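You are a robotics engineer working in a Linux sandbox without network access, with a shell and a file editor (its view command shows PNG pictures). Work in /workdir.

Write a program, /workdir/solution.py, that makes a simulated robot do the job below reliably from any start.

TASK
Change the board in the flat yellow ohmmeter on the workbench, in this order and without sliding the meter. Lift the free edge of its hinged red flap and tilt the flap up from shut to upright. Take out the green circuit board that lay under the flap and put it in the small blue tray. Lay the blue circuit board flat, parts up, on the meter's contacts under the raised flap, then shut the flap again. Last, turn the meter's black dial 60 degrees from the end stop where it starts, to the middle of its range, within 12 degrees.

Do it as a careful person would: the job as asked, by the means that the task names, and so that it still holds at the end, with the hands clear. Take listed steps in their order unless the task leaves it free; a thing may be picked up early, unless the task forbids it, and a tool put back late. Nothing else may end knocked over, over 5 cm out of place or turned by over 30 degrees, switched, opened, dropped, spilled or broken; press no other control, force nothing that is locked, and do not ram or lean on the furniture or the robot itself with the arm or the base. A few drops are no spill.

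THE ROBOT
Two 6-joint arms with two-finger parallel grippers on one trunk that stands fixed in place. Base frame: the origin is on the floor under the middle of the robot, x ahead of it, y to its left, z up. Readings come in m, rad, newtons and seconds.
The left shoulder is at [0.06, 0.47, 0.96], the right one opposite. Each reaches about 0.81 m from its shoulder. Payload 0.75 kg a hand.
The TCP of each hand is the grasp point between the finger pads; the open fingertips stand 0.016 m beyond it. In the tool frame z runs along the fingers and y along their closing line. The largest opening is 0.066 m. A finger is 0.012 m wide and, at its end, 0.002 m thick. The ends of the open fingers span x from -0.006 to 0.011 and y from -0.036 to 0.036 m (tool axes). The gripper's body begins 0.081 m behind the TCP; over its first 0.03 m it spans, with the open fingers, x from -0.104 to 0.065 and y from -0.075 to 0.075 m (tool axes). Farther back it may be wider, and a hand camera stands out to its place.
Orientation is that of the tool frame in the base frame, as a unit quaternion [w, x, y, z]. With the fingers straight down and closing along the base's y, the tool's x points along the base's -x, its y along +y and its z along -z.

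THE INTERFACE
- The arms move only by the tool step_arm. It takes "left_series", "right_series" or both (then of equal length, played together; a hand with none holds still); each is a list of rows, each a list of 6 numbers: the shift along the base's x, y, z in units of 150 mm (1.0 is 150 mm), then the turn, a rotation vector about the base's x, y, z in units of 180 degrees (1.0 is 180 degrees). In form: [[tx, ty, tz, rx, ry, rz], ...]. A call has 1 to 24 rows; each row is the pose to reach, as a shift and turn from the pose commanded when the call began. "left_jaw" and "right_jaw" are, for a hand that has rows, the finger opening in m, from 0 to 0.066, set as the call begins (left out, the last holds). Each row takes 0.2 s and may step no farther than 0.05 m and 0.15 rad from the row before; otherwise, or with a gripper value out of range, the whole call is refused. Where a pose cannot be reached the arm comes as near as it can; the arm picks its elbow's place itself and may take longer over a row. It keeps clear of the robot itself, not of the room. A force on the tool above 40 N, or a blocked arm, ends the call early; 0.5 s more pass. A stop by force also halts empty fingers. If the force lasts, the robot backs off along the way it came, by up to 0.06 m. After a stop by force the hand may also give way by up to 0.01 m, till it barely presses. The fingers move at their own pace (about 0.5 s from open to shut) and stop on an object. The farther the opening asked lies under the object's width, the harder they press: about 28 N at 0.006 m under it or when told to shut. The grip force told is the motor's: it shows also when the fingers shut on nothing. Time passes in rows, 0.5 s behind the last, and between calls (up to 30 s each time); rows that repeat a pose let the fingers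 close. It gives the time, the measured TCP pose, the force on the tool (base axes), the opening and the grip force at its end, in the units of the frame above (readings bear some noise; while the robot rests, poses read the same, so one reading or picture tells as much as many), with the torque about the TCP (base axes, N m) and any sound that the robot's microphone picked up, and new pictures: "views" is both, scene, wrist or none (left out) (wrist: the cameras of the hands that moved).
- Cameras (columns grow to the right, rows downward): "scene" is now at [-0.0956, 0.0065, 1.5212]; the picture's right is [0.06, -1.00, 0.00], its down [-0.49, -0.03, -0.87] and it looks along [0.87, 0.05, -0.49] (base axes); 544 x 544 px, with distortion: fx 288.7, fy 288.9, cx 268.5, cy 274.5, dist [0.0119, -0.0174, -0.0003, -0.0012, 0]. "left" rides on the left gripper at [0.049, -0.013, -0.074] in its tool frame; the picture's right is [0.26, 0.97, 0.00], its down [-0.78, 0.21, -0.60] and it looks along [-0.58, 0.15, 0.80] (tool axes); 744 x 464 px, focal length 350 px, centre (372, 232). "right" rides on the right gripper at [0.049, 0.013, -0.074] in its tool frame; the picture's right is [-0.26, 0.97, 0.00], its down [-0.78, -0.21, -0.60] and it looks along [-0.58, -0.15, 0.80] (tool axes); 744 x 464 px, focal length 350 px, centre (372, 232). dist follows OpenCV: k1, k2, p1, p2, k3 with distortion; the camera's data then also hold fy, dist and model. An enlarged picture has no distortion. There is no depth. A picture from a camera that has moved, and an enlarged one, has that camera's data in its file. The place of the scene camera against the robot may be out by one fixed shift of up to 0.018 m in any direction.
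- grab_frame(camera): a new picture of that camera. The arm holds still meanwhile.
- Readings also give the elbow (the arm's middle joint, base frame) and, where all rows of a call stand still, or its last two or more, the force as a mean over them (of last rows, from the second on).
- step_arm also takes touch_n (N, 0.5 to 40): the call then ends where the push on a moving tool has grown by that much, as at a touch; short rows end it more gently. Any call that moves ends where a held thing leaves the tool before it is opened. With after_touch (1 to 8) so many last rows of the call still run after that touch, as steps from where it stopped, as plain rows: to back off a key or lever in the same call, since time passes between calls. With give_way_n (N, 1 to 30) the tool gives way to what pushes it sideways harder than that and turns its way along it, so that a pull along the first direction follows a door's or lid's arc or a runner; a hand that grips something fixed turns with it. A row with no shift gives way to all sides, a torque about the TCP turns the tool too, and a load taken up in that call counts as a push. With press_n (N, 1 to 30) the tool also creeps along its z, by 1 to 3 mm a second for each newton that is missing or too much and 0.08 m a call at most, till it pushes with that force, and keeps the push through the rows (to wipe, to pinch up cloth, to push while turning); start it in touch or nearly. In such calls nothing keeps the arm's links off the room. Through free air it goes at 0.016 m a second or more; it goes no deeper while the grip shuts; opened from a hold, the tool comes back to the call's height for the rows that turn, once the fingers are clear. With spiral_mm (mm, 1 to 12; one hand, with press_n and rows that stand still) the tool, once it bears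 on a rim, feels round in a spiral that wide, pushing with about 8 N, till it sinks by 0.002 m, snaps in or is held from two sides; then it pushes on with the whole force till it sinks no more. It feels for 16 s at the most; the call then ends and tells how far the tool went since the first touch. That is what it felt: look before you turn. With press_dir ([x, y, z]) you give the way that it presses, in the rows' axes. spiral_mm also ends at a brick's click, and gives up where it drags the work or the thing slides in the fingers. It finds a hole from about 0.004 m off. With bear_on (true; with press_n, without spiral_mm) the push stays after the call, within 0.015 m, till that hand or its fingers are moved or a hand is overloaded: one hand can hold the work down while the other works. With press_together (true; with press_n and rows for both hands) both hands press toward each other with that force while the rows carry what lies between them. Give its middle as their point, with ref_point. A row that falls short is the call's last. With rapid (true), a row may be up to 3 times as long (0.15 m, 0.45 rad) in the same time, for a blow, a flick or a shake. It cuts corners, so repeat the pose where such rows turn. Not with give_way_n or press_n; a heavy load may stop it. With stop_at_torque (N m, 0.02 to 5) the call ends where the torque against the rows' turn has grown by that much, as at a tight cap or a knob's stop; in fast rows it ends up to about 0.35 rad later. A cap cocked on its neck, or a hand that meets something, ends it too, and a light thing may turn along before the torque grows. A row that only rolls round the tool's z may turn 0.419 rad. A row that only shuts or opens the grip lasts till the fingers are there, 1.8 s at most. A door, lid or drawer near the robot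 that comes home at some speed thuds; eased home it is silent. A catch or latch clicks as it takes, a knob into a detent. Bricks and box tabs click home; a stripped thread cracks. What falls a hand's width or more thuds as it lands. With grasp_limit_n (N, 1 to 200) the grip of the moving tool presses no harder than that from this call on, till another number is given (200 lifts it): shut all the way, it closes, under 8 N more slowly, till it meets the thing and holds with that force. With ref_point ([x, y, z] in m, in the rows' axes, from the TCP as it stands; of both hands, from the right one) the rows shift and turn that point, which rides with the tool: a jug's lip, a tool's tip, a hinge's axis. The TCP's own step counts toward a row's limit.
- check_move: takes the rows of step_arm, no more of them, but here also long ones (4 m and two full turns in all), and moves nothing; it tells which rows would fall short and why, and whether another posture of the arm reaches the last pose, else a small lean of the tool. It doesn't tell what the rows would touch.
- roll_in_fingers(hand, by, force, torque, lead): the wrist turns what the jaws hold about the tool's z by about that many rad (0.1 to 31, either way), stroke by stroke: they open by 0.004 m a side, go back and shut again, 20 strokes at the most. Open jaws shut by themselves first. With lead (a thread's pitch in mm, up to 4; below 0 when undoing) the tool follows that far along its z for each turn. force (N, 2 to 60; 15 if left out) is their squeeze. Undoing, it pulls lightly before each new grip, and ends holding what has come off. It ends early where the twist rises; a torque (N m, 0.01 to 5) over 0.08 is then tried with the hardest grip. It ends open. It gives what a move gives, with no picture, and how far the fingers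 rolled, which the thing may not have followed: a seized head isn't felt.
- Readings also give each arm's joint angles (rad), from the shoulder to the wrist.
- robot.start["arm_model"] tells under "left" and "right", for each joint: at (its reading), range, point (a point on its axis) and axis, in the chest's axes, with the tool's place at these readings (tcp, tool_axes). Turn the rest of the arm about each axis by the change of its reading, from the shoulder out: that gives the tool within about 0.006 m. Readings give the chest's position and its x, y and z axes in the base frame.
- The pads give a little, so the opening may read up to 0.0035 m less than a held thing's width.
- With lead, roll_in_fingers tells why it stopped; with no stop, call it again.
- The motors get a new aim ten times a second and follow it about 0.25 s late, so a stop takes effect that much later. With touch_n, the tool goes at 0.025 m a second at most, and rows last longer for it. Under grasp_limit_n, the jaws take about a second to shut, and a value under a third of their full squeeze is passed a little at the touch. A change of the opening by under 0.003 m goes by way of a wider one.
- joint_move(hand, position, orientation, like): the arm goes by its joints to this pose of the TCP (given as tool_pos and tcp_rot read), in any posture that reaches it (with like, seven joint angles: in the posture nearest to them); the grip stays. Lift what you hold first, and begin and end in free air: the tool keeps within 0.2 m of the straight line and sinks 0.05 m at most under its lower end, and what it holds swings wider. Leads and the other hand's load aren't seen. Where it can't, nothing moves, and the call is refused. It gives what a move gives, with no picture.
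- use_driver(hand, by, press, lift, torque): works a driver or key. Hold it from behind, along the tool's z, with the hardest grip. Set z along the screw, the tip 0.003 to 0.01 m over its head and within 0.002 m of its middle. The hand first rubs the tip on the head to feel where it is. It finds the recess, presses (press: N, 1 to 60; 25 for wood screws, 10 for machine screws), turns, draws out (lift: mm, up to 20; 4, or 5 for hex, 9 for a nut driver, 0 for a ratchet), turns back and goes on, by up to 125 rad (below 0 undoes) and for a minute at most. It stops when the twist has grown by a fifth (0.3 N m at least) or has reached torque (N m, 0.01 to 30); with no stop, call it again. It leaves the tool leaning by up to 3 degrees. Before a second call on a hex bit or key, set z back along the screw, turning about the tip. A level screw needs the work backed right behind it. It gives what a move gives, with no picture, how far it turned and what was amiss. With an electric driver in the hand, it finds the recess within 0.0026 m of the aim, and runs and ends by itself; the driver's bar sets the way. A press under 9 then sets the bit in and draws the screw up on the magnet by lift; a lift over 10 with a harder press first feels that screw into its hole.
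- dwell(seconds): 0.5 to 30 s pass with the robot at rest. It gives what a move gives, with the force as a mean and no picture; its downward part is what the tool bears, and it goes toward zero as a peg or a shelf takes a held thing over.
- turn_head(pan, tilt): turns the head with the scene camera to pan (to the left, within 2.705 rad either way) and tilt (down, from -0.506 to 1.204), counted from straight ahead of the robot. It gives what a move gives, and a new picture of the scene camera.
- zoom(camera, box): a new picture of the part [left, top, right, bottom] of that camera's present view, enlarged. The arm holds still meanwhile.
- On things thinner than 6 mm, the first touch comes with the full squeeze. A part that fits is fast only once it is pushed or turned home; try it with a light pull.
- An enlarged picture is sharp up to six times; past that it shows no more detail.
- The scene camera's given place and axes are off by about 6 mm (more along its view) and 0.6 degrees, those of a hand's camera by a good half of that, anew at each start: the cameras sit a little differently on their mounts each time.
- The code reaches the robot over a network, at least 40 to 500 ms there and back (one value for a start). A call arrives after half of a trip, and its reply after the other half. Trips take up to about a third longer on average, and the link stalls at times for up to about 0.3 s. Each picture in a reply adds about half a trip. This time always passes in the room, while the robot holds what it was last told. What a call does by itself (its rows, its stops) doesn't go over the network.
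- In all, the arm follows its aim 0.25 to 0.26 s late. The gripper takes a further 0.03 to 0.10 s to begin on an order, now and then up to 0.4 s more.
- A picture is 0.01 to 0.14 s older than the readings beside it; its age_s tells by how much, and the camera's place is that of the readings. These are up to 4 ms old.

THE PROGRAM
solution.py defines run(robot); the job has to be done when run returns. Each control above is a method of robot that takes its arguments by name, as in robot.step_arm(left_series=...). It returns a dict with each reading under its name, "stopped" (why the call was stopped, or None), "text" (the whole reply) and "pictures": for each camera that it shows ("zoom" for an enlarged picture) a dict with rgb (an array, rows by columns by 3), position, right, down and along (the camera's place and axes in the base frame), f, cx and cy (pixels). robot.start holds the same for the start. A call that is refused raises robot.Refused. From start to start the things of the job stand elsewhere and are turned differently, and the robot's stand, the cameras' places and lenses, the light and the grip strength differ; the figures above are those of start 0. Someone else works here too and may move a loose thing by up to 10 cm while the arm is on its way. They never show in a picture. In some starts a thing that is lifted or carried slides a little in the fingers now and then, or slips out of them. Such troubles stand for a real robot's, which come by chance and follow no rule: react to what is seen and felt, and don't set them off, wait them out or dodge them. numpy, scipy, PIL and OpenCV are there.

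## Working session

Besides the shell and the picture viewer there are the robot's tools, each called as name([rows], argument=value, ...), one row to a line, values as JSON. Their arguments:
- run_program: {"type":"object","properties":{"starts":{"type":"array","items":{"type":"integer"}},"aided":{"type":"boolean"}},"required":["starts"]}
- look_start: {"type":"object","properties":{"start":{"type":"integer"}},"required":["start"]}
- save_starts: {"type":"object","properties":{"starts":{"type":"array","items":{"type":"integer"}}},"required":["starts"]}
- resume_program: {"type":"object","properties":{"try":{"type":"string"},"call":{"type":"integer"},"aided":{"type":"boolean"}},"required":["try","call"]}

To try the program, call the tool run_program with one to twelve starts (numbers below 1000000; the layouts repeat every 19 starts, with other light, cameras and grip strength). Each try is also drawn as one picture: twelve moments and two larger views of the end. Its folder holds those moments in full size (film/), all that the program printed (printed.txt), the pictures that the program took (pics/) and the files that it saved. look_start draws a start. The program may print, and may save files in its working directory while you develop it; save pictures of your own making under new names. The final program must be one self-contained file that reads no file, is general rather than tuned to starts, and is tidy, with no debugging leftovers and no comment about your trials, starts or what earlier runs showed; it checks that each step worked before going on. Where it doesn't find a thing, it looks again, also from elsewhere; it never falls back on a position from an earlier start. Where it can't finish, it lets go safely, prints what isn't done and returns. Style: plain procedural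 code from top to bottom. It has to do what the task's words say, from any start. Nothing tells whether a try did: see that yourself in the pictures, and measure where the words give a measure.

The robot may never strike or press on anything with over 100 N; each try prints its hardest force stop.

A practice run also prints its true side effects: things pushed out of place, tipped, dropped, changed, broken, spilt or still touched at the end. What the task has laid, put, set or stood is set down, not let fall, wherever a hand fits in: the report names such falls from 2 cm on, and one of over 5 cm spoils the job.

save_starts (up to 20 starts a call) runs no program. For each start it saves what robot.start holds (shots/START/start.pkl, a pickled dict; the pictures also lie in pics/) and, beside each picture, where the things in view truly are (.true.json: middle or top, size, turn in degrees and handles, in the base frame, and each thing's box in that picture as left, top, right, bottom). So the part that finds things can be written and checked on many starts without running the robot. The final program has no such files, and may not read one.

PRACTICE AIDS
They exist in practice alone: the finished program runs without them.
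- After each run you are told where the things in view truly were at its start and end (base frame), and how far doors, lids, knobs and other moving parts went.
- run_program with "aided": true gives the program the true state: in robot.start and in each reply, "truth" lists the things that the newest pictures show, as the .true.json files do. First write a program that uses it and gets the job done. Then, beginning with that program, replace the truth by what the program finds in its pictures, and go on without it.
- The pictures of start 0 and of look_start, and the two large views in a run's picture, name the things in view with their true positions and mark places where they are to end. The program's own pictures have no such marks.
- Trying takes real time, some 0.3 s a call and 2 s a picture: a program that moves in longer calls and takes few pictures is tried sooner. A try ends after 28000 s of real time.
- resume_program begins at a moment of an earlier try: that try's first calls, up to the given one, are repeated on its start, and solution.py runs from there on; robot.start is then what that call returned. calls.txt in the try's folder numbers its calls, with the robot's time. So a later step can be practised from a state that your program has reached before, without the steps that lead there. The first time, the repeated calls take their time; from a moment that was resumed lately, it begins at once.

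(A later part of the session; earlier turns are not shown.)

```bash
cd /workdir && cat src/80_boards.py
```

```text
# ---------------------------------------------------------------- the boards
# A board is taken by its capacitor, which can be gripped from any side. Where that arm cannot reach the goal,
# the other hand takes it over by its edges. A grip is a tool pose in the board's frame.

GOAL = {'green': 'tray', 'blue': 'meter'}
TILTS = rad(np.arange(25, 62, 4))
IN_HAND = (0.04, 0.04, 0.06, 0.0015, 0.0015, 0.0015)
GRIP_POINT = np.array([6, 0, 13]) * MM
LAID = (0.01, 0.01, 0.08, 0.003, 0.003, 0.0007)


def capacitor_grip(azimuth, tilt):
    axes = pointing(azimuth, tilt)
    return pose(axes, CAPACITOR + 0.002 * UP - axes @ FINGER_CORNER)


def edge_grip(azimuth, tilt):
    axes = pointing(azimuth, tilt)
    return pose(axes, np.array([-0.016 * np.cos(azimuth), 0, -0.0035]) - axes @ FINGER_CORNER)


def loose_opening(grip):
    """The opening at which a grip just lets go."""
    by_capacitor = norm(apply(grip, FINGER_CORNER) - CAPACITOR) < 0.014
    return 0.022 if by_capacitor else 0.056


def tilt_cost(tilt):
    return ((tilt - rad(33)) / rad(18)) ** 2


def resting_places(name):
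    """The poses that a board may be let go in, each with a cost for being askew, off centre or not quite down."""
    support = locate(GOAL[name])
    if name == 'blue':
        return [(0, support @ pose(rot_z(yaw), PAD)) for yaw in rad([-90, 90])]
    yaws = rad(np.arange(0, 360, 7.5))
    return [(3 * wrap(yaw, np.pi / 2) ** 2 + 50 * abs(shift) + 300 * lift,
             support @ pose(rot_z(yaw), TRAY_FLOOR) @ pose(position=(shift, 0, lift)))
            for yaw, shift, lift in itertools.product(yaws, (-0.006, 0, 0.006), (0, 0.004, 0.008))]


def parking_places(name):
    """Poses on the pad for changing the grip on a board, each with a cost for the turn that is then left to do."""
    period = np.pi if name == 'blue' else 2 * np.pi
    return [(4 * abs(wrap(yaw + np.pi / 2, period)), locate('meter') @ pose(rot_z(yaw), PAD - (0.01, 0, 0)))
            for yaw in rad(np.arange(0, 360, 10))]


def spare_places(name):
    """Poses for putting a board by: on the pad, or else beside the meter, well back from the bench's edge."""
    here = locate(name)[:3, 3]
    grid = itertools.product(rad(np.arange(0, 360, 15)), (0.03, 0.06), (1, -1), np.arange(0.15, 0.36, 0.04))
    spots = [locate('meter') @ pose(rot_z(yaw), (back, side * aside, 0)) for yaw, back, side, aside in grid]
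    return parking_places(name) + [(20 + 10 * norm(T[:3, 3] - here), T) for T in spots if support_level(T[:3, 3]) == 0]


def plan_laying(name, hand, grip, places):
    """The best of these places to let go of a board in this grip, as (cost, pose)."""
    boxes = obstacles(skip=(name, 'bench', 'pad'))
    under = max(0, -apply(grip, FINGER_CORNER)[2]) * UP

    def further(board):
        T = board @ grip
        cost = strain(hand, T, backed_off(T, 0.05), shifted(T, 0.04 * UP))
        if cost == np.inf:
            return cost
        room = min(hand_gap(T, loose_opening(grip), boxes), gap(apply(board, BOARD_POINTS + 0.004 * UP), boxes))
        return cost + room_cost(room, 0.006, 0.002) + clutter_cost(T)

    wrists = np.array([board for _, board in places]) @ backed_off(grip, HAND_LENGTH)[:, 3]
    near = norm(wrists[:, :3] - SHOULDER[hand], axis=1) < WRIST_REACH + 0.01
    places = [(cost, shifted(board, under)) for cost, board in itertools.compress(places, near)]
    return cheapest([(cost, functools.partial(further, board), board) for cost, board in places])


def edge_grips(name, hand):
    """The edge grips in which a hand can take a board to its goal, with their costs."""
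    places = resting_places(name)
    grips = [(tilt_cost(tilt), edge_grip(azimuth, tilt)) for azimuth in (0, np.pi) for tilt in TILTS]
    grips = [(cost + plan_laying(name, hand, grip, places)[0], grip) for cost, grip in grips]
    return [(cost, grip) for cost, grip in grips if cost < np.inf]


def plan_meeting(name, giver, grip, taker_grips):
    """Where to hold a board for the other hand, low over the bench, as (cost, (board pose, the taker's grip))."""
    taker = other_hand(giver)
    loose = loose_opening(grip)
    taker_grips = [(cost + room_cost(gap_between_hands(taken, WIDE_OPEN, grip, loose), 0.022, 0.008), taken)
                   for cost, taken in taker_grips]
    taker_grips = sorted((entry for entry in taker_grips if entry[0] < np.inf), key=lambda entry: entry[0])[:2]
    boxes = obstacles(skip=(name,))
    meter = locate('meter')

    def further(board, taken):
        room = gap(apply(board, BOARD_POINTS), boxes)
        room = min(room, hand_gap(board @ grip, 0.022, boxes)) if room > 0.01 else room
        room = min(room, hand_gap(board @ taken, WIDE_OPEN, boxes)) if room > 0.01 else room
        return room_cost(room, 0.018, 0.01)

    options = []
    headings = rad([40, 50, 60, 70] if taker_grips else [])
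    for back, side, lean, heading in itertools.product(
            (-0.03, -0.01), np.arange(-0.06, 0.22, 0.02), rad([0, 12, 24]), headings):
        yaw = heading * (1 if giver == 'right' else -1) - bearing(grip[:3, 2])
        board = pose(rot_y(-lean) @ rot_z(yaw), apply(meter, (back, side, 0.07)))
        giver_cost = strain(giver, board @ grip, backed_off(board @ grip, 0.05))
        for cost, taken in taker_grips if giver_cost < np.inf else []:
            cost += giver_cost + strain(taker, board @ taken, backed_off(board @ taken, 0.06)) - 20 * back + 2 * lean
            for rise in (-0.03, -0.015, 0, 0.015):
                raised = shifted(board, rise * UP)
                options.append((cost + 30 * rise + 1, functools.partial(further, raised, taken), (raised, taken)))
    return cheapest(options, 8)


def plan_pick(name, board, onward):
    """The best way to take a board from this pose, as (cost, (hand, grip)); onward gives the cost of what follows."""
    boxes = obstacles(skip=(name, 'bench', 'pad'))

    def further(hand, grip):
        T = board @ grip
        cost = room_cost(hand_gap(T, loose_opening(grip), boxes), 0.006, 0.002) + clutter_cost(T)
        return cost + onward(hand, grip) if cost < np.inf else cost

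    options = []
    for hand, azimuth, tilt in itertools.product(HANDS, rad(np.arange(0, 360, 5)), TILTS):
        grip = capacitor_grip(azimuth, tilt)
        T = board @ grip
        cost = strain(hand, T, backed_off(T, 0.05), shifted(T, 0.03 * UP)) + tilt_cost(tilt)
        options.append((cost, functools.partial(further, hand, grip), (hand, grip)))
    return cheapest(options)


def plan_route(name, board):
    """The pick that brings a board from this pose to its goal: at one go, else by both hands, else via the pad."""
    places = resting_places(name)
    plan = plan_pick(name, board, lambda hand, grip: plan_laying(name, hand, grip, places)[0])
    if plan[1] is None:
        grips = {hand: edge_grips(name, other_hand(hand)) for hand in HANDS}
        plan = plan_pick(name, board, lambda hand, grip: plan_meeting(name, hand, grip, grips[hand])[0])
    if plan[1] is None:
        places = parking_places(name)
        plan = plan_pick(name, board, lambda hand, grip: plan_laying(name, hand, grip, places)[0])
    return plan


def take(hand, name, grip):
    attach(name, hand, locate(name), IN_HAND)
    world['level'] = grip[2, :3]
    world['lost'].discard(name)


def turned_in_hand(board, turn):
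    return pose(position=GRIP_POINT) @ small_pose(np.r_[turn, 0, 0, 0]) @ pose(position=-GRIP_POINT) @ board


def grip_of(name):
    """The tool's pose on a held board. A sag does not count, since the board rights itself as it is set down."""
    board = world['pose'][name]
    axis = np.cross(board[:3, 2], world['level'])
    sag = np.arctan2(norm(axis), board[:3, 2] @ world['level'])
    return inv(turned_in_hand(board, axis / (norm(axis) + 1e-9) * sag))


def holds(hand, name):
    """Whether the board is still between the fingers. How it sits there is measured anew."""
    view = hand_view(hand)
    if opening_mm(hand) < 3:
        return False
    loosen(name, IN_HAND)
    sight('meter', view, GOOD_FIT)
    share, lesson = match(name, view)
    if share < GOOD_FIT:
        board = inv(grip_of(name))
        guesses = [locate(hand) @ turned_in_hand(turned_in_hand(board, yaw * world['level']), (0, sag, 0))
                   for yaw in rad(np.arange(-30, 31, 10)) for sag in rad(np.arange(-48, 49, 8))]
        if discover(name, view, hand, guesses, 1.5 * np.array(IN_HAND), max(FAIR_FIT, share + 0.1)):
            return True
    if share >= FAIR_FIT:
        correct(*lesson)
    else:
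        sight(name, scene_view(locate(name)[:3, 3]), GOOD_FIT)
    return True


def sits_firm(hand, name):
    before = world['pose'][name]
    return holds(hand, name) and norm(pose_step(inv(before) @ world['pose'][name])[:3]) < rad(6)


def make_room(hand, place):
    if norm(locate(hand)[:3, 3] - place) < 0.2:
        withdraw(hand)


def pick(name, hand, grip):
    world['lost'].add(name)
    withdraw(other_hand(hand))
    travel(hand, backed_off(locate(name) @ grip, 0.05))
    if not look(hand, name):
        return
    glide(hand, backed_off(locate(name) @ grip, 0.015), opening=loose_opening(grip))
    if look(hand, name):
        close_in(hand, locate(name) @ grip, backed_off(locate(name) @ grip, 0.015))
        if 0.003 < set_opening(hand, 0) < 0.01:
            take(hand, name, grip)
            glide(hand, shifted(locate(hand), 0.012 * UP), stride=0.004)
            return
        set_opening(hand, loose_opening(grip))
    glide(hand, backed_off(locate(hand), 0.05))


def hand_over(name, giver, board, taken):
    taker = other_hand(giver)
    make_room(taker, board[:3, 3])
    carry(giver, board @ inv(world['pose'][name]))
    if not sits_firm(giver, name):
        return
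    travel(taker, backed_off(locate(name) @ taken, 0.06))
    if not sits_firm(giver, name) or not look(taker, name):
        return
    glide(taker, backed_off(locate(name) @ taken, 0.025), stride=0.008)
    if look(taker, name) and doubt(taker, name) < 0.003:
        close_in(taker, locate(name) @ taken, backed_off(locate(name) @ taken, 0.025))
        if 0.044 < set_opening(taker, 0) < 0.054:
            take(taker, name, taken)
            set_opening(giver, 0.022)
            glide(giver, backed_off(locate(giver), 0.06), stride=0.008)
            return
        set_opening(taker, WIDE_OPEN)
    glide(taker, backed_off(locate(taker), 0.05))


def lay(name, hand, board, support):
    """Set the held board down at this pose on its support, let go and back away.

    A support that does not show from over it is first sought anew; if it then stays hidden, that find holds.
    """
    local = inv(locate(support)) @ board
    floor = support_level(board[:3, 3])
    sag = -apply(grip_of(name) @ world['pose'][name], BOARD_POINTS)[:, 2].min()
    hover = sag + (0.042 - local[2, 3] if support == 'tray' else 0.02)

    def target(height):
        return shifted(locate(support) @ local @ grip_of(name), height * UP)

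    make_room(other_hand(hand), board[:3, 3])
    carry(hand, target(hover))
    if not sits_firm(hand, name):
        return
    if not look(hand, support) and support not in world['sought']:
        world['lost'].add(support)
        world['sought'].add(support)
        return
    world['sought'].discard(support)
    glide(hand, target(hover - 0.005), target(0.007), stride=0.005)
    glide(hand, target(0), stride=0.003, free=False)
    set_opening(hand, loose_opening(grip_of(name)))
    attach(name, support, shifted(locate(support) @ local, (floor - local[2, 3]) * UP), LAID)
    world['lost'] |= {support, name}
    raised = shifted(locate(hand), 0.006 * UP)
    glide(hand, raised, backed_off(raised, 0.045), stride=0.006)
    if look(hand, support, name):
        world['lost'] -= {support, name}


def in_place(name, slack=1.0):
    board = inv(locate(GOAL[name])) @ locate(name)
    if name == 'green':
        return (np.abs(apply(board, SHAPES[name][0]['points'])) < (0.055, 0.05, 0.02)).all()
    centred = (np.abs(board[:3, 3] - PAD) < slack * np.array([0.005, 0.005, 0.003])).all()
    return centred and abs(board[0, 0]) < slack * 0.14 and board[2, 2] > 0.995


def pass_on(name, hand):
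    """Take a held board to its goal if this hand can; else give it to the other hand, or park it for a new grip."""
    board = plan_laying(name, hand, grip_of(name), resting_places(name))[1]
    if board is not None:
        return lay(name, hand, board, GOAL[name])
    meeting = plan_meeting(name, hand, inv(world['pose'][name]), edge_grips(name, other_hand(hand)))[1]
    if meeting is not None:
        return hand_over(name, hand, *meeting)
    board = plan_laying(name, hand, grip_of(name), parking_places(name))[1]
    if board is not None:
        return lay(name, hand, board, 'meter')
    raise RuntimeError(f'the {NOUN[name]} has no way on')


def advance(name):
    """Do what comes next for a board that is not yet in place."""
    hand = world['parent'][name]
    trace('state', name, hand)
    if hand not in HANDS:
        plan = plan_route(name, locate(name))[1]
        if plan is None:
            world['lost'] |= {name, GOAL[name]}
            raise RuntimeError(f'the {NOUN[name]} is out of reach')
        pick(name, *plan)
    elif holds(hand, name):
        pass_on(name, hand)
    else:
        get_clear(hand)


def move_board(name):
    for turn in range(24):
        attempt(find_lost)
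        if not world['lost'] and world['parent'][name] not in HANDS and in_place(name, 1 + turn / 24):
            return
        attempt(advance, name)
    raise RuntimeError(f'the {NOUN[name]} does not get into place')
```

```bash
cd /workdir && cat src/10_geometry.py src/20_shapes.py src/30_belief.py
```

```text
"""Change the board in the ohmmeter: raise the flap, swap the boards, shut the flap, set the dial.

Everything is located by fitting outline models to the camera pictures. One Kalman filter holds the poses
of the things together with the errors of the arms' joint readings and of the cameras' mounts.
Lengths are in metres and angles in radians, except where a name or a table says otherwise.
"""
import functools
import itertools

import cv2
import numpy as np
from scipy.spatial import ConvexHull
from scipy.spatial.transform import Rotation

inv = np.linalg.inv
norm = np.linalg.norm
rad = np.radians
MM = 0.001
UP = np.array([0.0, 0.0, 1.0])


# ---------------------------------------------------------------- poses

def pose(rotation=np.eye(3), position=(0, 0, 0)):
    T = np.eye(4)
    T[:3, :3] = rotation
    T[:3, 3] = position
    return T


def rot_y(a):
    c, s = np.cos(a), np.sin(a)
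    return np.array([[c, 0, s], [0, 1, 0], [-s, 0, c]])


def rot_z(a):
    c, s = np.cos(a), np.sin(a)
    return np.array([[c, -s, 0], [s, c, 0], [0, 0, 1]])


def small_pose(step):
    """The pose given by a rotation vector and a shift, six numbers in all."""
    return pose(cv2.Rodrigues(np.array(step[:3], float))[0], step[3:])


def pose_step(T):
    return np.r_[Rotation.from_matrix(T[:3, :3]).as_rotvec(), T[:3, 3]]


def apply(T, points):
    return np.asarray(points, float) @ T[:3, :3].T + T[:3, 3]


def shifted(T, shift):
    return pose(T[:3, :3], T[:3, 3] + shift)


def backed_off(T, distance):
    return shifted(T, -distance * T[:3, 2])


def bearing(vector):
    return np.arctan2(vector[1], vector[0])


def wrap(angle, period=2 * np.pi):
    return (angle + period / 2) % period - period / 2


def between(poses, stride, turn):
    """Poses along the straight legs from the first pose to the last, in steps no larger than given."""
    path = []
    for A, B in zip(poses, poses[1:]):
        step = pose_step(inv(A) @ B)
        count = max(1, int(np.ceil(max(norm(step[3:]) / stride, norm(step[:3]) / turn))))
        path += [A @ small_pose(step * i / count) for i in range(1, count + 1)]
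    return path


def pointing(azimuth, tilt):
    """Tool axes with the fingers leaning from straight down toward an azimuth and closing level."""
    return rot_z(azimuth) @ rot_y(np.pi - tilt)


# ---------------------------------------------------------------- arms

HANDS = ('left', 'right')
SHOULDER = {'left': np.array([0.06, 0.47, 0.96]), 'right': np.array([0.06, -0.47, 0.96])}
JOINT_SIGN = {'left': np.array([-1, 1, 1, -1, 1, -1]), 'right': np.ones(6)}
UPPER_ARM = np.array([0.05955, 0.0, 0.3])
FOREARM = 0.3
HAND_LENGTH = 0.1997
WRIST_REACH = 0.598
JOINT_LOW = np.array([-2.9, -1.6, 0.3, -2.9, 0.12, -2.9])
JOINT_HIGH = np.array([2.9, 1.18, 2.9, 2.9, 2.1, 2.9])
WIDE_OPEN = 0.066


def tool_pose(hand, q):
    upper = rot_z(q[0]) @ rot_y(q[1])
    lower = upper @ rot_y(q[2])
    axes = lower @ rot_z(q[3]) @ rot_y(q[4]) @ rot_z(q[5])
    return pose(axes, SHOULDER[hand] + upper @ UPPER_ARM + FOREARM * lower[:, 2] + HAND_LENGTH * axes[:, 2])


def wrist_offset(hand, T):
    return T[:3, 3] - HAND_LENGTH * T[:3, 2] - SHOULDER[hand]


def joints_for(hand, T):
    """Joint angles for a tool pose, elbow up and wrist bent down; the arm is stretched if it is too far."""
    wrist = wrist_offset(hand, T)
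    upper = norm(UPPER_ARM)
    crook = np.arctan2(UPPER_ARM[0], UPPER_ARM[2])
    bend = np.arccos(np.clip((wrist @ wrist - upper ** 2 - FOREARM ** 2) / (2 * upper * FOREARM), -1, 0.997))
    waist = bearing(wrist)
    lift = np.arctan2(norm(wrist[:2]), wrist[2]) - np.arctan2(FOREARM * np.sin(bend), upper + FOREARM * np.cos(bend))
    W = (rot_z(waist) @ rot_y(lift + bend)).T @ T[:3, :3]
    return np.array([waist, lift - crook, bend + crook, np.arctan2(W[1, 2], W[0, 2]),
                     np.arccos(np.clip(W[2, 2], -1, 1)), np.arctan2(W[2, 1], -W[2, 0])])


# ---------------------------------------------------------------- shapes (tables in mm)
# The meter's frame lies on the bench under its middle, x toward the hinge, y toward the dial's side.
# A board's frame lies under its middle, x along its length.

PAD = np.array([0, -50, 34]) * MM
HINGE = np.array([48, -50, 70]) * MM
UPRIGHT = rad(93)
SHUT = rad(2.6)
KNOB = np.array([-22, 45, 48]) * MM
MARK_HEIGHT = 53.1 * MM
CAPACITOR = np.array([25, 12.7, 1.6]) * MM
CHIP_TOP = np.array([[x, y, 6.3] for x in (-29.5, -26.5, -23.5, -20.5) for y in (-18.5, -16.5, -14.5, -12.5)]) * MM
HALF_SIZE = {'meter': np.array([70, 95]) * MM, 'tray': np.array([52, 47]) * MM}
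TRAY_FLOOR = np.array([0, 0, 3.5]) * MM
FINGER_CORNER = np.array([8.4, 0, 16]) * MM
BOARDS = ('green', 'blue')
THINGS = ('meter', 'tray') + BOARDS
NOUN = {'meter': 'meter', 'tray': 'tray', 'green': 'green board', 'blue': 'blue board'}


def box(x0, x1, y0, y1, z0, z1, rounding=0.0):
    signs = np.array(list(itertools.product((-1, 1), repeat=3)))
    low, high = np.array([x0, y0, z0]), np.array([x1, y1, z1])
    corners = (low + high) / 2 + signs * ((high - low) / 2 - rounding)
    bulges = np.array(list(itertools.product((0, 1), repeat=3))[1:], float)
    bulges /= norm(bulges, axis=1)[:, None]
    return np.unique((corners[:, None] + rounding * signs[:, None] * bulges).reshape(-1, 3), axis=0) * MM


def disc(x, y, *rings):
    """Points of a round, upright body, from its (radius, height) rings."""
    a = np.linspace(0, 2 * np.pi, 20, endpoint=False)
    return np.vstack([np.c_[x + r * np.cos(a), y + r * np.sin(a), np.full(len(a), z)] for r, z in rings]) * MM


def part(name, points, colour=None):
    """A convex piece of a thing. One without a colour only hides others."""
    hull = ConvexHull(points)
    return {'name': name, 'points': points, 'colour': colour, 'faces': points[hull.simplices],
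            'planes': np.unique(hull.equations.round(7), axis=0)}


def moved_part(piece, T):
    normals = piece['planes'][:, :3] @ T[:3, :3].T
    planes = np.c_[normals, piece['planes'][:, 3] - normals @ T[:3, 3]]
    return {**piece, 'points': apply(T, piece['points']), 'planes': planes}


def board_shape(colour):
    x, y, z = CAPACITOR / MM
    return [part('plate', box(-35, 35, -25, 25, 0, z), colour),
            part('capacitor', disc(x, y, (3.6, z), (3.6, 12), (2.6, 13)), 'blue'),
            part('chip', box(-31.7, -18.5, -20.8, -9.9, z, 6.3), 'black')]


FLAP_SHAPE = [part('flap', box(-93, 2, -14, 14, -3, 3, 2), 'red'),
              part('tab', box(-103, -93, -10, 10, -2.6, 18, 2), 'red'),
              part('foot', box(-56, -40, -9, 9, -10, -3))]
SHAPES = {
    'meter': [part('body', box(-70, 70, -95, 95, 4.4, 32, 8.2), 'yellow'),
              part('pad', box(-30, 30, -80, -20, 32, 34), 'black'),
              part('post', box(39.2, 57.5, -63.5, -36.5, 30, 65, 2.5), 'black'),
              part('display', box(26, 57.6, 7, 83, 31.5, 32.1), 'black'),
              part('knob', disc(-22, 45, (13.2, 44.7), (14, 47), (14, 49), (12.7, 51.6)), 'black'),
              part('stem', disc(-22, 45, (6.3, 32), (6.3, 44.7)), 'black')],
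    'tray': [part('tray', np.vstack([disc(x, y, (11.8, 0), (14, 24.3), (13, 25.2))
                                     for x in (-41.5, 41.5) for y in (-36, 36)]), 'dark')],
    'green': board_shape('green'),
    'blue': board_shape('blue'),
}
TRAY_WALLS = [part('wall', box(*sides, 0, 25))
              for sides in ((-55, -51, -50, 50), (51, 55, -50, 50), (-55, 55, -50, -46), (-55, 55, 46, 50))]


def flap_pose(angle):
    return pose(rot_y(angle), HINGE)


@functools.lru_cache(maxsize=None)
def hand_shape(width_mm):
    """The pieces of a hand in its tool frame."""
    sections = [(16, -1.6, 8.4, 0, 1.65), (-30, -17.7, 17.8, 4.4, 21.4),
                (-60, -30, 30, 4.4, 36), (-81, -30, 30, 4.4, 36)]
    pieces = []
    for side in (-1, 1):
        rings = [np.array([[x, side * (width_mm / 2 + y), z] for x in (x0, x1) for y in (y0, y1)]) * MM
                 for z, x0, x1, y0, y1 in sections]
        pieces += [part('tip', np.vstack(rings[:2]), 'black'), part('finger', np.vstack(rings[1:]))]
    return pieces + [part('rail', box(-32, 32, -75, 75, -111, -81)), part('lens', box(30, 65, -32, 32, -111, -70)),
                     part('block', box(-106, -30, -23, 23, -135, -94)),
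                     part('wrist', box(-35, 35, -35, 35, -230, -111))]


def surface_points(piece, spacing):
    points = []
    for a, b, c in piece['faces']:
        count = int(max(norm(b - a), norm(c - a), norm(c - b)) / spacing) + 1
        i, j = np.nonzero(np.add.outer(range(count + 1), range(count + 1)) <= count)
        points.append(a + (np.outer(i, b - a) + np.outer(j, c - a)) / count)
    points = np.vstack(points)
    return np.vstack([piece['points'], points[np.unique(np.round(points / spacing), axis=0, return_index=True)[1]]])


@functools.lru_cache(maxsize=None)
def hand_points(width_mm):
    return np.vstack([surface_points(piece, 0.004 if piece['name'] == 'tip' else 0.012)
                      for piece in hand_shape(width_mm)])


FOREARM_SHAPE = part('forearm', box(-35, 35, -35, 35, -300, 30))
BOARD_POINTS = surface_points(SHAPES['green'][0], 0.005)


# ---------------------------------------------------------------- what is known about the world
# Each frame hangs from a parent and has six uncertain numbers: a small turn and shift, or, for a hand,
# the errors of its six joint readings.

FRAMES = HANDS + ('left base', 'right base', 'left camera', 'right camera', 'scene camera', 'head', 'bench') + THINGS
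BENCH_HEIGHT_GUESS = 0.8
LYING = (0.004, 0.004, 0.12, 0.008, 0.008, 0.0005)
PROPPED = (0.03, 0.03, 0.12, 0.008, 0.008, 0.0015)
LEANING = (0.15, 0.15, 0.15, 0.012, 0.012, 0.008)
ANYWHERE = np.array([0, 0, 0, 0.08, 0.08, 0])
NUDGED = np.array([0, 0, 0.03, 0.003, 0.003, 0])
JOINT_DRIFT = np.array([0.003, 0.003, 0.003, 0.012, 0.006, 0.012])

world = {}


def block(name):
    return slice(6 * FRAMES.index(name), 6 * FRAMES.index(name) + 6)


def joint_readings(hand):
    return np.delete(world['reply'][hand + '_joint angles'], 2) * JOINT_SIGN[hand]


def locate(name, tweak=None):
    """The pose of a frame in the base frame, optionally with one frame's numbers changed a little."""
    if name is None:
        return np.eye(4)
    step = tweak[1] if tweak and tweak[0] == name else None
    if name in HANDS:
        q = joint_readings(name) + world['joint error'][name]
        return locate(name + ' base', tweak) @ tool_pose(name, q if step is None else q + step)
    T = locate(world['parent'][name], tweak) @ world['pose'][name]
    return T if step is None else T @ small_pose(step)


def lineage(name):
    if name is None:
        return []
    return [name] + lineage(name + ' base' if name in HANDS else world['parent'][name])


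def attach(name, parent, T, spread):
    """Start afresh on a frame: it hangs from this parent, at the pose T in the base frame."""
    world['parent'][name] = parent
    world['pose'][name] = inv(locate(parent)) @ T
    world['covariance'][block(name)] = 0
    world['covariance'][:, block(name)] = 0
    loosen(name, spread)


def loosen(name, spread):
    world['covariance'][block(name), block(name)] += np.diag(np.square(spread))


def known(name):
    return name in world['pose']


def relative(observer, name):
    """The pose of one frame seen from another, and how it changes with the uncertain numbers."""
    T = inv(locate(observer)) @ locate(name)
    jacobian = np.zeros((6, 6 * len(FRAMES)))
    for frame in set(lineage(observer)) ^ set(lineage(name)):
        for i, step in enumerate(np.eye(6) * 1e-5):
            change = inv(T) @ inv(locate(observer, (frame, step))) @ locate(name, (frame, step))
            jacobian[:, block(frame).start + i] = pose_step(change) / 1e-5
    return T, jacobian


def doubt(hand, name):
    """The likely error of a hand's place against a thing."""
    jacobian = relative(name, hand)[1][3:]
    return np.sqrt(np.trace(jacobian @ world['covariance'] @ jacobian.T))


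def correct(jacobian, prior, step, information):
    """Take in a measured change of a relative pose."""
    gain = world['covariance'] @ jacobian.T @ inv(prior)
    world['covariance'] -= gain @ (prior - inv(inv(prior) + information)) @ gain.T
    change = gain @ step
    for name in FRAMES:
        if name in HANDS:
            world['joint error'][name] = world['joint error'][name] + change[block(name)]
        elif known(name):
            world['pose'][name] = world['pose'][name] @ small_pose(change[block(name)])


def note(reply):
    """Keep the newest readings. An arm's errors are less sure the farther it has moved."""
    before = {hand: joint_readings(hand) for hand in HANDS}
    world['reply'] = reply
    for hand in HANDS:
        moved = np.abs(joint_readings(hand) - before[hand])
        loosen(hand, JOINT_DRIFT * np.sqrt(0.5 * moved + 0.5 * moved.max()))
        loosen(hand + ' base', np.array([0, 0, 0, 1, 1, 1]) * MM * np.sqrt(moved.max()))
    return reply


def camera_pose(picture):
    u, _, v = np.linalg.svd(np.c_[picture['right'], picture['down'], picture['along']])
    return pose(u @ v, picture['position'])


def begin(robot):
    start = robot.start
    world.clear()
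    world.update({'robot': robot, 'reply': start, 'parent': {}, 'pose': {}, 'flap': 0.0, 'flap shut': True,
                  'covariance': np.zeros((6 * len(FRAMES),) * 2), 'joint error': {}, 'command': {}, 'lag': {},
                  'easy reach': dict.fromkeys(HANDS, 0.585), 'lost': set(), 'sought': set()})
    for hand in HANDS:
        world['joint error'][hand] = np.zeros(6)
        world['command'][hand] = joint_readings(hand)
        world['lag'][hand] = np.zeros((2, 6))
        attach(hand + ' base', None, np.eye(4), (0, 0, 0, 0.002, 0.002, 0.002))
        loosen(hand, (0.02, 0.02, 0.02, 0.045, 0.03, 0.045))
        attach(hand + ' camera', hand, camera_pose(start['pictures'][hand]), (0.005,) * 3 + (0.003,) * 3)
    attach('head', None, camera_pose(start['pictures']['scene']), np.zeros(6))
    attach('scene camera', 'head', locate('head'), (0.01,) * 3 + (0.012,) * 3)
    attach('bench', None, pose(position=BENCH_HEIGHT_GUESS * UP), (0.002, 0.002, 0, 0, 0, 0.02))


def opening_mm(hand):
    return max(0, round(world['reply'][hand + '_opening'] / MM))


def pieces_of(name):
    """The pieces of a thing or a hand as it now stands, in its own frame. Only a shut flap serves as a landmark."""
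    if name in HANDS:
        return hand_shape(opening_mm(name))
    if name != 'meter':
        return SHAPES[name]
    flap = [moved_part(piece, flap_pose(world['flap'])) for piece in FLAP_SHAPE]
    return SHAPES['meter'] + [piece if world['flap shut'] else {**piece, 'colour': None} for piece in flap]
```

```bash
cd /workdir && cat src/50_motion.py src/90_run.py
```

```text
# ---------------------------------------------------------------- reach and clearance

MACHINE_ZONES = ((0.135, 0.05), (0.155, 0.1), (0.185, 1.0))


def other_hand(hand):
    return HANDS[1 - HANDS.index(hand)]


def strain(hand, *poses):
    """How awkward the worst of these tool poses is for an arm; inf if one is out of its reach."""
    worst = 0.0
    for T in poses:
        T = shifted(T, -world['pose'][hand + ' base'][:3, 3])
        reach = norm(wrist_offset(hand, T))
        q = joints_for(hand, T) if reach < WRIST_REACH else None
        if q is None or (q < JOINT_LOW).any() or (q > JOINT_HIGH).any():
            return np.inf
        overreach = max(0, (reach - world['easy reach'][hand]) / 0.007)
        worst = max(worst, max(0, (reach - 0.57) / 0.02) ** 2 + overreach ** 2 + max(0, (0.45 - q[4]) / 0.2) ** 2)
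    return worst


def obstacles(skip=()):
    """The bench and the things on it as boxes, but for the named things and pieces."""
    boxes = [(inv(locate('bench')), np.array([-9, -9, -1.0]), np.array([9, 9, 0.0]))] if 'bench' not in skip else []
    for name in THINGS:
        if name in skip or not known(name):
            continue
        T = locate(name)
        groups = [(T, TRAY_WALLS if name == 'tray' else SHAPES[name])]
        if name == 'meter':
            groups.append((T @ flap_pose(world['flap']), FLAP_SHAPE))
        boxes += [(inv(frame), piece['points'].min(0), piece['points'].max(0))
                  for frame, pieces in groups for piece in pieces if piece['name'] not in skip]
    return boxes


def machine_zones():
    """Boxes round the machines at the back of the bench, from their distances behind the meter and their heights."""
    if not known('meter'):
        return []
    return [(inv(locate('meter')), np.array([back, -9, -1]), np.array([9, 9, top])) for back, top in MACHINE_ZONES]


def gap(points, boxes):
    """The least distance from points in the base frame to the boxes; below zero inside one."""
    least = np.inf
    for back, low, high in boxes:
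        local = back[:3, :3] @ points.T + back[:3, 3:]
        outside = np.maximum(low[:, None] - local, local - high[:, None])
        distance = norm(np.maximum(outside, 0), axis=0) + np.minimum(np.maximum.reduce(outside), 0)
        least = min(least, distance.min())
    return least


def hand_gap(T, opening, boxes):
    return gap(apply(T, hand_points(round(opening / MM))), boxes)


def clutter_cost(T):
    """A cost for a hand's body coming low over the small things on the bench, or in among the machines."""
    body = np.vstack([piece['points'] for piece in hand_shape(0)[4:]])
    height = apply(inv(locate('bench')) @ T, body)[:, 2].min()
    return 2 * room_cost(height, 0.02, 0.008) + 40 * max(0, 0.01 - hand_gap(T, 0.022, machine_zones()))


def gap_between_hands(T, opening, other_T, other_opening):
    points = apply(inv(other_T) @ T, hand_points(round(opening / MM)))
    return min((piece['planes'][:, :3] @ points.T + piece['planes'][:, 3:]).max(0).min()
               for piece in hand_shape(round(other_opening / MM)))


def room_cost(room, wanted, least):
    """No cost with the wanted room, a growing one with less, and inf under the least."""
    return np.inf if room < least else 3 * max(0, (wanted - room) / (wanted - least)) ** 2


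def cheapest(options, enough=40):
    """The best of (quick cost, function for a further cost, choice), as (cost, choice); else (inf, None)."""
    best = (np.inf, None)
    for cost, further, choice in sorted(options, key=lambda option: option[0]):
        if cost >= best[0] or enough == 0:
            break
        cost += further()
        enough -= cost < np.inf
        if cost < best[0]:
            best = (cost, choice)
    return best


# ---------------------------------------------------------------- moving the arms

def load_of(hand):
    return next((name for name in BOARDS if known(name) and world['parent'][name] == hand), None)


def readings_for(hand, T):
    return joints_for(hand, inv(locate(hand + ' base')) @ T) - world['joint error'][hand]


def lag(hand, q):
    """How far each joint's command has to lead its reading, while the angle falls and while it rises."""
    radius = norm(wrist_offset(hand, tool_pose(hand, q))[:2])
    falling = [-0.003, -0.0135 - 0.068 * radius, -0.016, -0.008, -0.008, -0.008]
    rising = [0.003, -0.004, 0.001, 0.008, 0.005, 0.008]
    return np.sort(np.array([falling, rising]) + world['lag'][hand], axis=0)


def jump(hand, q):
    """Go to these joint readings by the robot's own joint move, which also fixes the commanded pose anew."""
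    command = q + lag(hand, q).mean(0)
    T = tool_pose(hand, command)
    x, y, z, w = Rotation.from_matrix(T[:3, :3]).as_quat().tolist()
    note(world['robot'].joint_move(hand=hand, position=T[:3, 3].tolist(), orientation=[w, x, y, z],
                                   like=np.insert(command * JOINT_SIGN[hand], 2, 0).tolist()))
    world['command'][hand] = command


def play(hand, commands, opening=None, **options):
    """Send joint commands as rows. Raises InterruptedError if the arm is stopped or falls short."""
    rows = []
    for a, b in zip([world['command'][hand]] + commands, commands):
        step = pose_step(inv(tool_pose(hand, a)) @ tool_pose(hand, b))
        count = int(max(norm(step[3:]) / 0.045, norm(step[:3]) / 0.135)) + 1
        rows += [a + (b - a) * i / count for i in range(1, count + 1)]
    if opening is not None:
        options[hand + '_jaw'] = opening
    for first in range(0, len(rows), 24):
        origin = tool_pose(hand, world['command'][hand])
        targets = [tool_pose(hand, q) for q in rows[first:first + 24]]
        options[hand + '_series'] = [
            np.r_[(T[:3, 3] - origin[:3, 3]) / 0.15, pose_step(T @ inv(origin))[:3] / np.pi].tolist() for T in targets]
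        reply = note(world['robot'].step_arm(**options))
        world['command'][hand] = rows[first:first + 24][-1]
        if reply['stopped'] or 'out of reach' in reply['text']:
            trace('stop', hand, reply)
            if 'force' in reply['text'].split('\n')[0] and norm(wrist_offset(hand, locate(hand))) > 0.57:
                world['easy reach'][hand] -= 0.007
            jump(hand, joint_readings(hand))
            raise InterruptedError(hand)


def follow(hand, path, opening=None, free=True):
    """Lead an arm through joint readings, allowing for the friction of its joints. Free moves teach that friction."""
    q = joint_readings(hand)
    lead = world['command'][hand] - q
    commands = []
    for target in path:
        falling, rising = lag(hand, target)
        lead = np.clip(lead + (rising - falling) * (target - q) / 0.002, falling, rising)
        commands.append(target + lead)
        q = target
    play(hand, commands + commands[-1:], opening)
    if free:
        miss = np.clip(q - joint_readings(hand), -0.01, 0.01)
        direction = np.array([lead == falling, lead == rising])
        world['lag'][hand] = np.clip(world['lag'][hand] + direction * miss, -0.02, 0.02)
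    trace('move', hand, q)


def glide(hand, *poses, stride=0.012, opening=None, free=True):
    """Move the tool along straight legs through these true poses, one stride in each row."""
    path = between([locate(hand), *poses], stride, 4 * stride)
    follow(hand, [readings_for(hand, T) for T in path], opening, free)


def close_in(hand, T, start, tolerance=0.0028):
    """Glide to a pose. Friction spoils small corrections, so after a miss go back to the start and come again."""
    for misses in range(3):
        if misses:
            glide(hand, start)
        glide(hand, T, stride=0.005)
        if norm(locate(hand)[:3, 3] - T[:3, 3]) < tolerance:
            return


def set_opening(hand, opening):
    """Move only the fingers, and give the opening that they come to."""
    play(hand, [world['command'][hand]] * 4, opening)
    return world['reply'][hand + '_opening']


def swing_path(hand, poses):
    """Joint readings along legs that are straight in the joints."""
    marks = [joint_readings(hand)] + [readings_for(hand, T) for T in poses]
    path = []
    for a, b in zip(marks, marks[1:]):
        distance = norm(tool_pose(hand, a)[:3, 3] - tool_pose(hand, b)[:3, 3])
        count = int(max(distance / 0.028, np.abs(b - a).max() / 0.1)) + 1
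        path += [a + (b - a) * i / count for i in range(1, count + 1)]
    return path


def travel(hand, goal, opening=WIDE_OPEN):
    """Take an empty hand to a pose in free air, by the shortest way that keeps clear."""
    start = locate(hand)
    boxes, zones, other = obstacles(), machine_zones(), other_hand(hand)
    other_pose = locate(other)

    def room(T):
        between_hands = gap_between_hands(T, opening, other_pose, opening_mm(other) * MM)
        return np.array([min(hand_gap(T, opening, boxes), between_hands), hand_gap(T, opening, zones)])

    def drawn_in(T, rise, pull):
        outward = np.r_[wrist_offset(hand, T)[:2], 0]
        return shifted(T, rise * UP - pull * outward / norm(outward))

    wanted = np.minimum(0.025, np.minimum(room(start), room(goal)) - 0.003)
    best = (np.inf, None)
    detours = sorted(itertools.product((0.03, 0.06, 0.1, 0.15, 0.2), (0.02, 0.06, 0.1, 0.16)), key=sum)
    for rise, pull in [(0, 0)] + detours:
        stations = [T for T in (drawn_in(start, rise, pull), drawn_in(goal, rise, pull)) if strain(hand, T) < np.inf]
        path = swing_path(hand, stations * (rise > 0) + [goal])
        base = locate(hand + ' base')
        least = np.min([room(base @ tool_pose(hand, q + world['joint error'][hand])) for q in path], axis=0)
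        if least[0] >= min(wanted[0], 0.003):
            best = min(best, ((wanted - least).max(), path), key=lambda entry: entry[0])
        if best[0] <= 0:
            break
    if best[1] is None:
        raise RuntimeError(f'the {hand} hand finds no clear way')
    world['lag'][hand] *= 0.5
    follow(hand, best[1], opening)


def plan_carry(hand, start, goal):
    """The stations on a held board's way between two tool poses: as low as the things allow, if need be round them."""
    points = np.vstack([hand_points(opening_mm(hand)), apply(world['pose'][load_of(hand)], BOARD_POINTS)])
    boxes = obstacles(skip=(load_of(hand),))
    back = locate('meter')[:3, 0]

    def room(*poses):
        return min(gap(apply(T, points), boxes) for T in [poses[0]] + between(poses, 0.008, 0.1))

    def further(stations):
        cost = strain(hand, *between([start, *stations], 0.012, 0.1)[1:])
        if cost == np.inf or any(room(end, station) < min(0.005, room(end) - 0.002)
                                 for end, station in ((start, stations[0]), (goal, stations[-1]))):
            return np.inf
        return cost / 4 + room_cost(room(*stations), 0.016, 0.004)

    options = []
    for rise, pull in itertools.product((0, 0.008, 0.016, 0.03, 0.05, 0.08, 0.12), (0, 0.015, 0.03, 0.05)):
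        height = max(start[2, 3], goal[2, 3]) + rise
        first, last = [shifted(T, (height - T[2, 3]) * UP - pull * back) for T in (start, goal)]
        behind = (first[:3, 3] - last[:3, 3]) @ back
        ways = [(0, [first, last])]
        if abs(behind) > 0.03:
            corner = (first if behind > 0 else last)[:3, 3] - abs(behind) * back
            step = pose_step(inv(first) @ last)
            ways += [(0.3, [first, pose((first @ small_pose(share * step))[:3, :3], corner), last])
                     for share in (0, 0.5, 1)]
        options += [(40 * rise + 30 * pull + cost, functools.partial(further, way), way) for cost, way in ways]
    return cheapest(options)[1]


def carry(hand, goal):
    stations = plan_carry(hand, locate(hand), goal)
    if stations is None:
        raise RuntimeError(f'the {hand} hand finds no clear way for the board')
    glide(hand, *stations, goal, stride=0.015)


def rest_pose(hand):
    """Folded near its shoulder, out of the head's view of the work."""
    outward = 1 if hand == 'left' else -1
    facing = bearing(locate('head')[:3, 2])
    waist = facing + 0.15 * outward if outward * facing < 0.5 else facing - 1.3 * outward
    return tool_pose(hand, np.array([np.clip(waist, -0.6, 0.6), -0.55, 1.9, 0, 1.6, 0]))


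def withdraw(hand):
    if load_of(hand) is None and norm(locate(hand)[:3, 3] - rest_pose(hand)[:3, 3]) > 0.05:
        travel(hand, rest_pose(hand))


def hold_aside(hand, place, distance):
    """Whether a held board could be taken along the bench to this distance from a place, toward the hand's own side."""
    T = locate(hand)
    along = locate('meter')[:3, 1] * (1 if hand == 'left' else -1)
    rise = max(0, locate('bench')[2, 3] + 0.07 - T[2, 3])
    goal = shifted(T, ((place - T[:3, 3]) @ along + distance) * along + rise * UP)
    stations = plan_carry(hand, T, goal)
    if stations is not None:
        glide(hand, *stations, stride=0.015)
    return stations is not None


def get_clear(hand, ways_tried=0):
    """After a stop: lift a held board a little, or let go and draw the fingers back, or else in or up."""
    T, name = locate(hand), load_of(hand)
    if name is not None and opening_mm(hand) >= 3:
        ways = [0.01 * UP, -0.015 * T[:3, 2], np.zeros(3)]
    else:
        if name is not None:
            world['lost'].add(name)
            attach(name, 'bench', locate(name), LEANING)
        set_opening(hand, min(WIDE_OPEN, opening_mm(hand) * MM + 0.012))
        outward = np.r_[wrist_offset(hand, T)[:2], 0]
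        ways = [-0.04 * T[:3, 2], -0.04 * outward / norm(outward), 0.03 * UP]
    glide(hand, shifted(T, ways[ways_tried]), stride=0.008)


def attempt(action, *arguments):
    """Do an action. If an arm is stopped in it, get that arm clear; the caller then sees how things stand."""
    for ways_tried in range(4):
        try:
            return action(*arguments)
        except InterruptedError as stop:
            action, arguments = get_clear, (stop.args[0], ways_tried)
    raise RuntimeError(f'the {arguments[0]} arm is stuck')


# ---------------------------------------------------------------- the job

def survey():
    face(world['robot'].start['head pan, tilt'][0], 0.75)
    for hand in HANDS:
        jump(hand, readings_for(hand, rest_pose(hand)))
    find('meter')
    to_meter = locate('meter')[:3, 3] - locate('head')[:3, 3]
    face(bearing(to_meter), np.arctan2(-to_meter[2], norm(to_meter[:2])))
    attach('green', 'meter', locate('meter') @ pose(rot_z(-np.pi / 2), PAD), (0.004, 0.004, 0.05, 0.003, 0.003, 0.0003))
    world['lost'] |= {'tray', 'blue'}
    attempt(find_lost)
    for hand in HANDS:
        attempt(get_bearings, hand)


def check_all():
    """Draw both hands back and look the finished work over."""
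    if abs(wrap(measure_dial() - DIAL_MIDDLE)) > rad(10):
        raise RuntimeError('the dial is off the middle')
    if measure_flap() > rad(4):
        raise RuntimeError('the flap is not shut')
    for name in ('tray',) + BOARDS:
        loosen(name, NUDGED)
        if not sight(name, scene_view(locate(name)[:3, 3])):
            find(name)
        if name in BOARDS and not in_place(name, 2):
            raise RuntimeError(f'the {NOUN[name]} is out of its place')


def let_go(hand):
    """Set down what a hand still holds in a safe place, and draw the hand back."""
    for _ in range(4):
        name = load_of(hand)
        if name is not None and holds(hand, name):
            board = plan_laying(name, hand, grip_of(name), spare_places(name))[1]
            if board is None:
                raise RuntimeError(f'there is no safe place for the {NOUN[name]}')
            lay(name, hand, board, 'meter')
    if load_of(hand) is not None or opening_mm(hand) < 60:
        get_clear(hand)
    withdraw(hand)


def succeeds(step):
    """Do a step of the job. If it fails in any way, say why, let go and draw the hands back."""
    try:
        step()
        return True
    except Exception as trouble:
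        print(f'Trouble: {trouble}.')
    for hand in HANDS:
        try:
            attempt(let_go, hand)
        except Exception as trouble:
            print(f'The {hand} hand could not be drawn back: {trouble}.')
    return False


def run(robot):
    steps = [('find the things', survey),
             ('raise the flap', lambda: set_flap(UPRIGHT, rad(9))),
             ('put the green board in the tray', lambda: move_board('green')),
             ('lay the blue board on the contacts', lambda: move_board('blue')),
             ('shut the flap', lambda: set_flap(0.0, SHUT)),
             ('turn the dial', lambda: set_dial(DIAL_MIDDLE)),
             ('confirm the result', check_all)]
    begin(robot)
    for number, (_, step) in enumerate(steps):
        if not any(succeeds(step) for _ in range(3)):
            print(f"Not done: {', '.join(words for words, _ in steps[number:])}.")
            return
        trace('done', number)
    print('The board is changed and the dial is set.')
```

```bash
cd /workdir && cat src/60_looking.py; ls runs/026_start204 runs/026_start204/film; sed -n 38,70p runs/026_start204/calls.txt | cut -c1-260
```

```text
# ---------------------------------------------------------------- looking

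def scene_view(place=None):
    """A picture of the scene camera, enlarged round a place if one is given."""
    if place is None:
        return prepare(world['robot'].grab_frame(camera='scene')['pictures']['scene'], 'scene')
    lens = world['scene lens']
    seen = apply(inv(locate('scene camera')), place)
    half = max(0.16 * lens['f'] / seen[2], 45)
    x, y = np.clip(project(lens, seen), half, np.array(lens['rgb'].shape[1::-1]) - half).tolist()
    reply = world['robot'].zoom(camera='scene', box=[x - half, y - half, x + half, y + half])
    return prepare(reply['pictures']['zoom'], 'scene')


def hand_view(hand):
    """A picture of a hand's camera. Open fingers in it show how the camera sits on the hand."""
    play(hand, [world['command'][hand]], views='wrist')
    picture = world['reply']['pictures'][hand]
    if opening_mm(hand) > 60:
        sight(hand, prepare(picture, hand), GOOD_FIT)
    return prepare(picture, hand)


def look(hand, *names):
    """Whether these things show where expected, to the hand or the head, and the hand is sure of its place."""
    view = hand_view(hand)
    for name in names:
        loosen(name, NUDGED * (name != 'meter' and world['parent'][name] not in HANDS))
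    hidden = [name for name in names if not sight(name, view)]
    if 'meter' not in names:
        sight('meter', view, GOOD_FIT)
    seen = all(sight(name, scene_view(locate(name)[:3, 3])) for name in hidden)
    trace('doubt', hand, names, doubt(hand, names[0]) * 1000)
    return seen and doubt(hand, names[0]) < 0.014


def face(pan, tilt):
    picture = note(world['robot'].turn_head(pan=float(pan), tilt=float(tilt)))['pictures']['scene']
    world['pose']['head'] = camera_pose(picture)
    world['scene lens'] = picture
    loosen('scene camera', (0.003,) * 3 + (0.004,) * 3)


def viewing_pose(hand, place, azimuth):
    """A tool pose from which the hand's camera sees a place from a good way off; None if there is none."""
    boxes = obstacles() + machine_zones()
    options = []
    for tilt, turn, distance in itertools.product(rad([15, 25, 35]), rad([0, -20, 20]), (0.2, 0.25, 0.3)):
        axes = pointing(azimuth + turn, tilt)
        mount = world['pose'][hand + ' camera']
        T = pose(axes, place - axes @ apply(mount, distance * np.array([0, -0.35, 0.94])))
        options.append((strain(hand, T) + abs(turn) + 2 * tilt + 5 * distance,
                        lambda T=T: room_cost(hand_gap(T, WIDE_OPEN, boxes), 0.05, 0.025), T))
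    return cheapest(options)[1]


def get_bearings(hand):
    """Let a hand's camera see the meter from afar, which tells the arm's errors before it comes near anything."""
    place = locate('meter')[:3, 3]
    for turn in rad([0, 30, -30]):
        T = viewing_pose(hand, place, bearing(place - SHOULDER[hand]) + turn)
        if T is not None:
            withdraw(other_hand(hand))
            travel(hand, T)
            if sight('meter', hand_view(hand), GOOD_FIT):
                return


def views_of(place):
    """Pictures of a place, the cheapest first: from the head, then with the arms aside, then from the free hands."""
    yield scene_view(place)
    for hand in HANDS:
        withdraw(hand)
    yield scene_view(place)
    for hand, distance in itertools.product(HANDS, (0.18, -0.18)):
        if load_of(hand) is not None and hold_aside(hand, place, distance):
            yield scene_view(place)
    for turn in rad([0, 30, -30]):
        for hand in sorted(HANDS, key=lambda hand: norm(place - SHOULDER[hand])):
            T = viewing_pose(hand, place, bearing(place - SHOULDER[hand]) + turn)
            if T is not None and load_of(hand) is None:
                withdraw(other_hand(hand))
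                travel(hand, T)
                yield hand_view(hand)


def find(name):
    """Search the bench for a thing: round where it was last, then wherever its colour shows, then from the hands."""
    places = [locate(name)[:3, 3]] if known(name) else []
    if places and spot(name, scene_view(places[0])):
        return
    for hand in HANDS:
        withdraw(hand)
    middle = locate('meter')[:3, 3] if known('meter') else apply(locate('head'), [0, 0, 0.9])
    blobs = sorted(blob_places(name, scene_view()), key=lambda place: norm(place - middle))
    views = []
    for place in places + blobs[:8]:
        views.append(scene_view(place))
        if spot(name, views[-1]):
            return
    if any(spot(name, view, thorough=True) for view in views[:2]):
        return
    if not any(load_of(hand) for hand in HANDS):
        places += [middle + side * locate('meter' if known('meter') else None)[:3, 1] for side in (0.2, -0.2, 0)]
    for place in places:
        for view in itertools.islice(views_of(place), 1, 5):
            if spot(name, view) or spot(name, view, thorough=True):
                return
    raise RuntimeError(f'the {NOUN[name]} cannot be found')


def find_lost():
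    """Find the things that were not where expected, after making sure of the meter, by which they are sought."""
    if world['lost'] - {'tray'}:
        world['lost'].add('meter')
        if any(sight('meter', view) for view in itertools.islice(views_of(locate('meter')[:3, 3]), 2)):
            world['lost'].discard('meter')
    for name in THINGS:
        if name in world['lost']:
            find(name)
            world['lost'].discard(name)


def flap_angle_in(view):
    """The angle at which the flap shows in a picture of the meter; None if it is hidden."""
    T = inv(locate(view['camera'])) @ locate('meter')
    others = SHAPES['meter'] + bystanders('meter', view)

    def fit(angle):
        pieces = [moved_part(piece, flap_pose(angle)) for piece in FLAP_SHAPE]
        points, normals, colours = outline(view, pieces, others, T, 4)
        if len(points) < 30:
            return 0.0, angle
        pixels = project(view, apply(T, points))
        miss, found = nearest_edges(view, view['free'], pixels, normals, colours, 5)
        return (found * np.exp(-0.5 * (miss / 2) ** 2)).sum() / (sample(view['free'], pixels).sum() + 10), angle

    rough = max(map(fit, rad(np.arange(0, 103, 3))))[1]
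    share, angle = max(map(fit, rough + rad(np.arange(-2, 2.1, 0.5))))
    trace('flap', view, share, angle)
    return angle if share > 0.55 else None


def dial_angle_in(view):
    """Where the white mark on the knob points in the meter's frame; None if it does not show."""
    T = inv(locate(view['camera'])) @ locate('meter')
    angles = rad(np.arange(-180, 180, 2))
    spokes = np.c_[np.cos(angles), np.sin(angles), 0 * angles][:, None] * np.linspace(0.005, 0.011, 7)[:, None]
    pixels = project(view, apply(T, spokes + np.r_[KNOB[:2], MARK_HEIGHT]))
    light = sample(view['smooth'][..., 1].copy(), pixels).mean(1)
    bright = np.maximum(light - (light.max() + np.median(light)) / 2, 0)
    pointer = bright @ np.exp(1j * angles) / (bright.sum() + 1e-9)
    trace('dial', view, light, pointer)
    if sample(view['free'], pixels).min() < 0.5 or light.max() < 1.6 * np.median(light) + 10 or abs(pointer) < 0.95:
        return None
    return np.angle(pointer)


def measure(what, angle_in):
    loosen('meter', NUDGED / 3)
    for view in views_of(locate('meter')[:3, 3]):
        seen = sight('meter', view)
        if not seen:
            loosen('meter', 3 * NUDGED)
            seen = sight('meter', view) or spot('meter', view)
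        angle = angle_in(view) if seen else None
        if angle is not None:
            return angle
    raise RuntimeError(f'the {what} cannot be seen')


def measure_flap():
    world['flap shut'] = False
    angle = measure('flap', flap_angle_in)
    world['flap shut'] = angle < SHUT
    world['flap'] = 0.0 if world['flap shut'] else angle
    return world['flap']


def measure_dial():
    """The mark's angle, with the hands drawn back, since a glint on a finger looks much like the mark."""
    for hand in HANDS:
        attempt(withdraw, hand)
    return measure('dial', dial_angle_in)


runs/026_start204:
calls.txt
film
film.png
pics
printed.txt
solution.py

runs/026_start204/film:
00_0s.png
01_5s.png
02_11s.png
03_25s.png
04_43s.png
05_54s.png
06_88s.png
07_104s.png
08_125s.png
09_136s.png
10_179s.png
11_182s.png
38 89.2 s step_arm
39 97.1 s step_arm
40 97.9 s step_arm
41 103.5 s step_arm
42 104.2 s step_arm
43 105.5 s step_arm
44 107.6 s step_arm
45 108.4 s step_arm
46 110.7 s step_arm
47 112.3 s step_arm
48 113.9 s step_arm
49 116.2 s step_arm
50 117.0 s step_arm
51 120.7 s step_arm
52 121.5 s joint_move
53 123.1 s step_arm
54 125.1 s step_arm
55 125.2 s zoom
56 125.4 s zoom
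57 130.9 s step_arm
58 135.9 s step_arm
59 136.0 s grab_frame
60 136.2 s zoom
61 136.3 s zoom
62 136.5 s zoom
63 155.6 s zoom
64 155.9 s zoom
65 156.5 s zoom
66 157.2 s grab_frame
67 157.4 s zoom
68 158.1 s zoom
69 158.9 s zoom
70 178.5 s zoom
```

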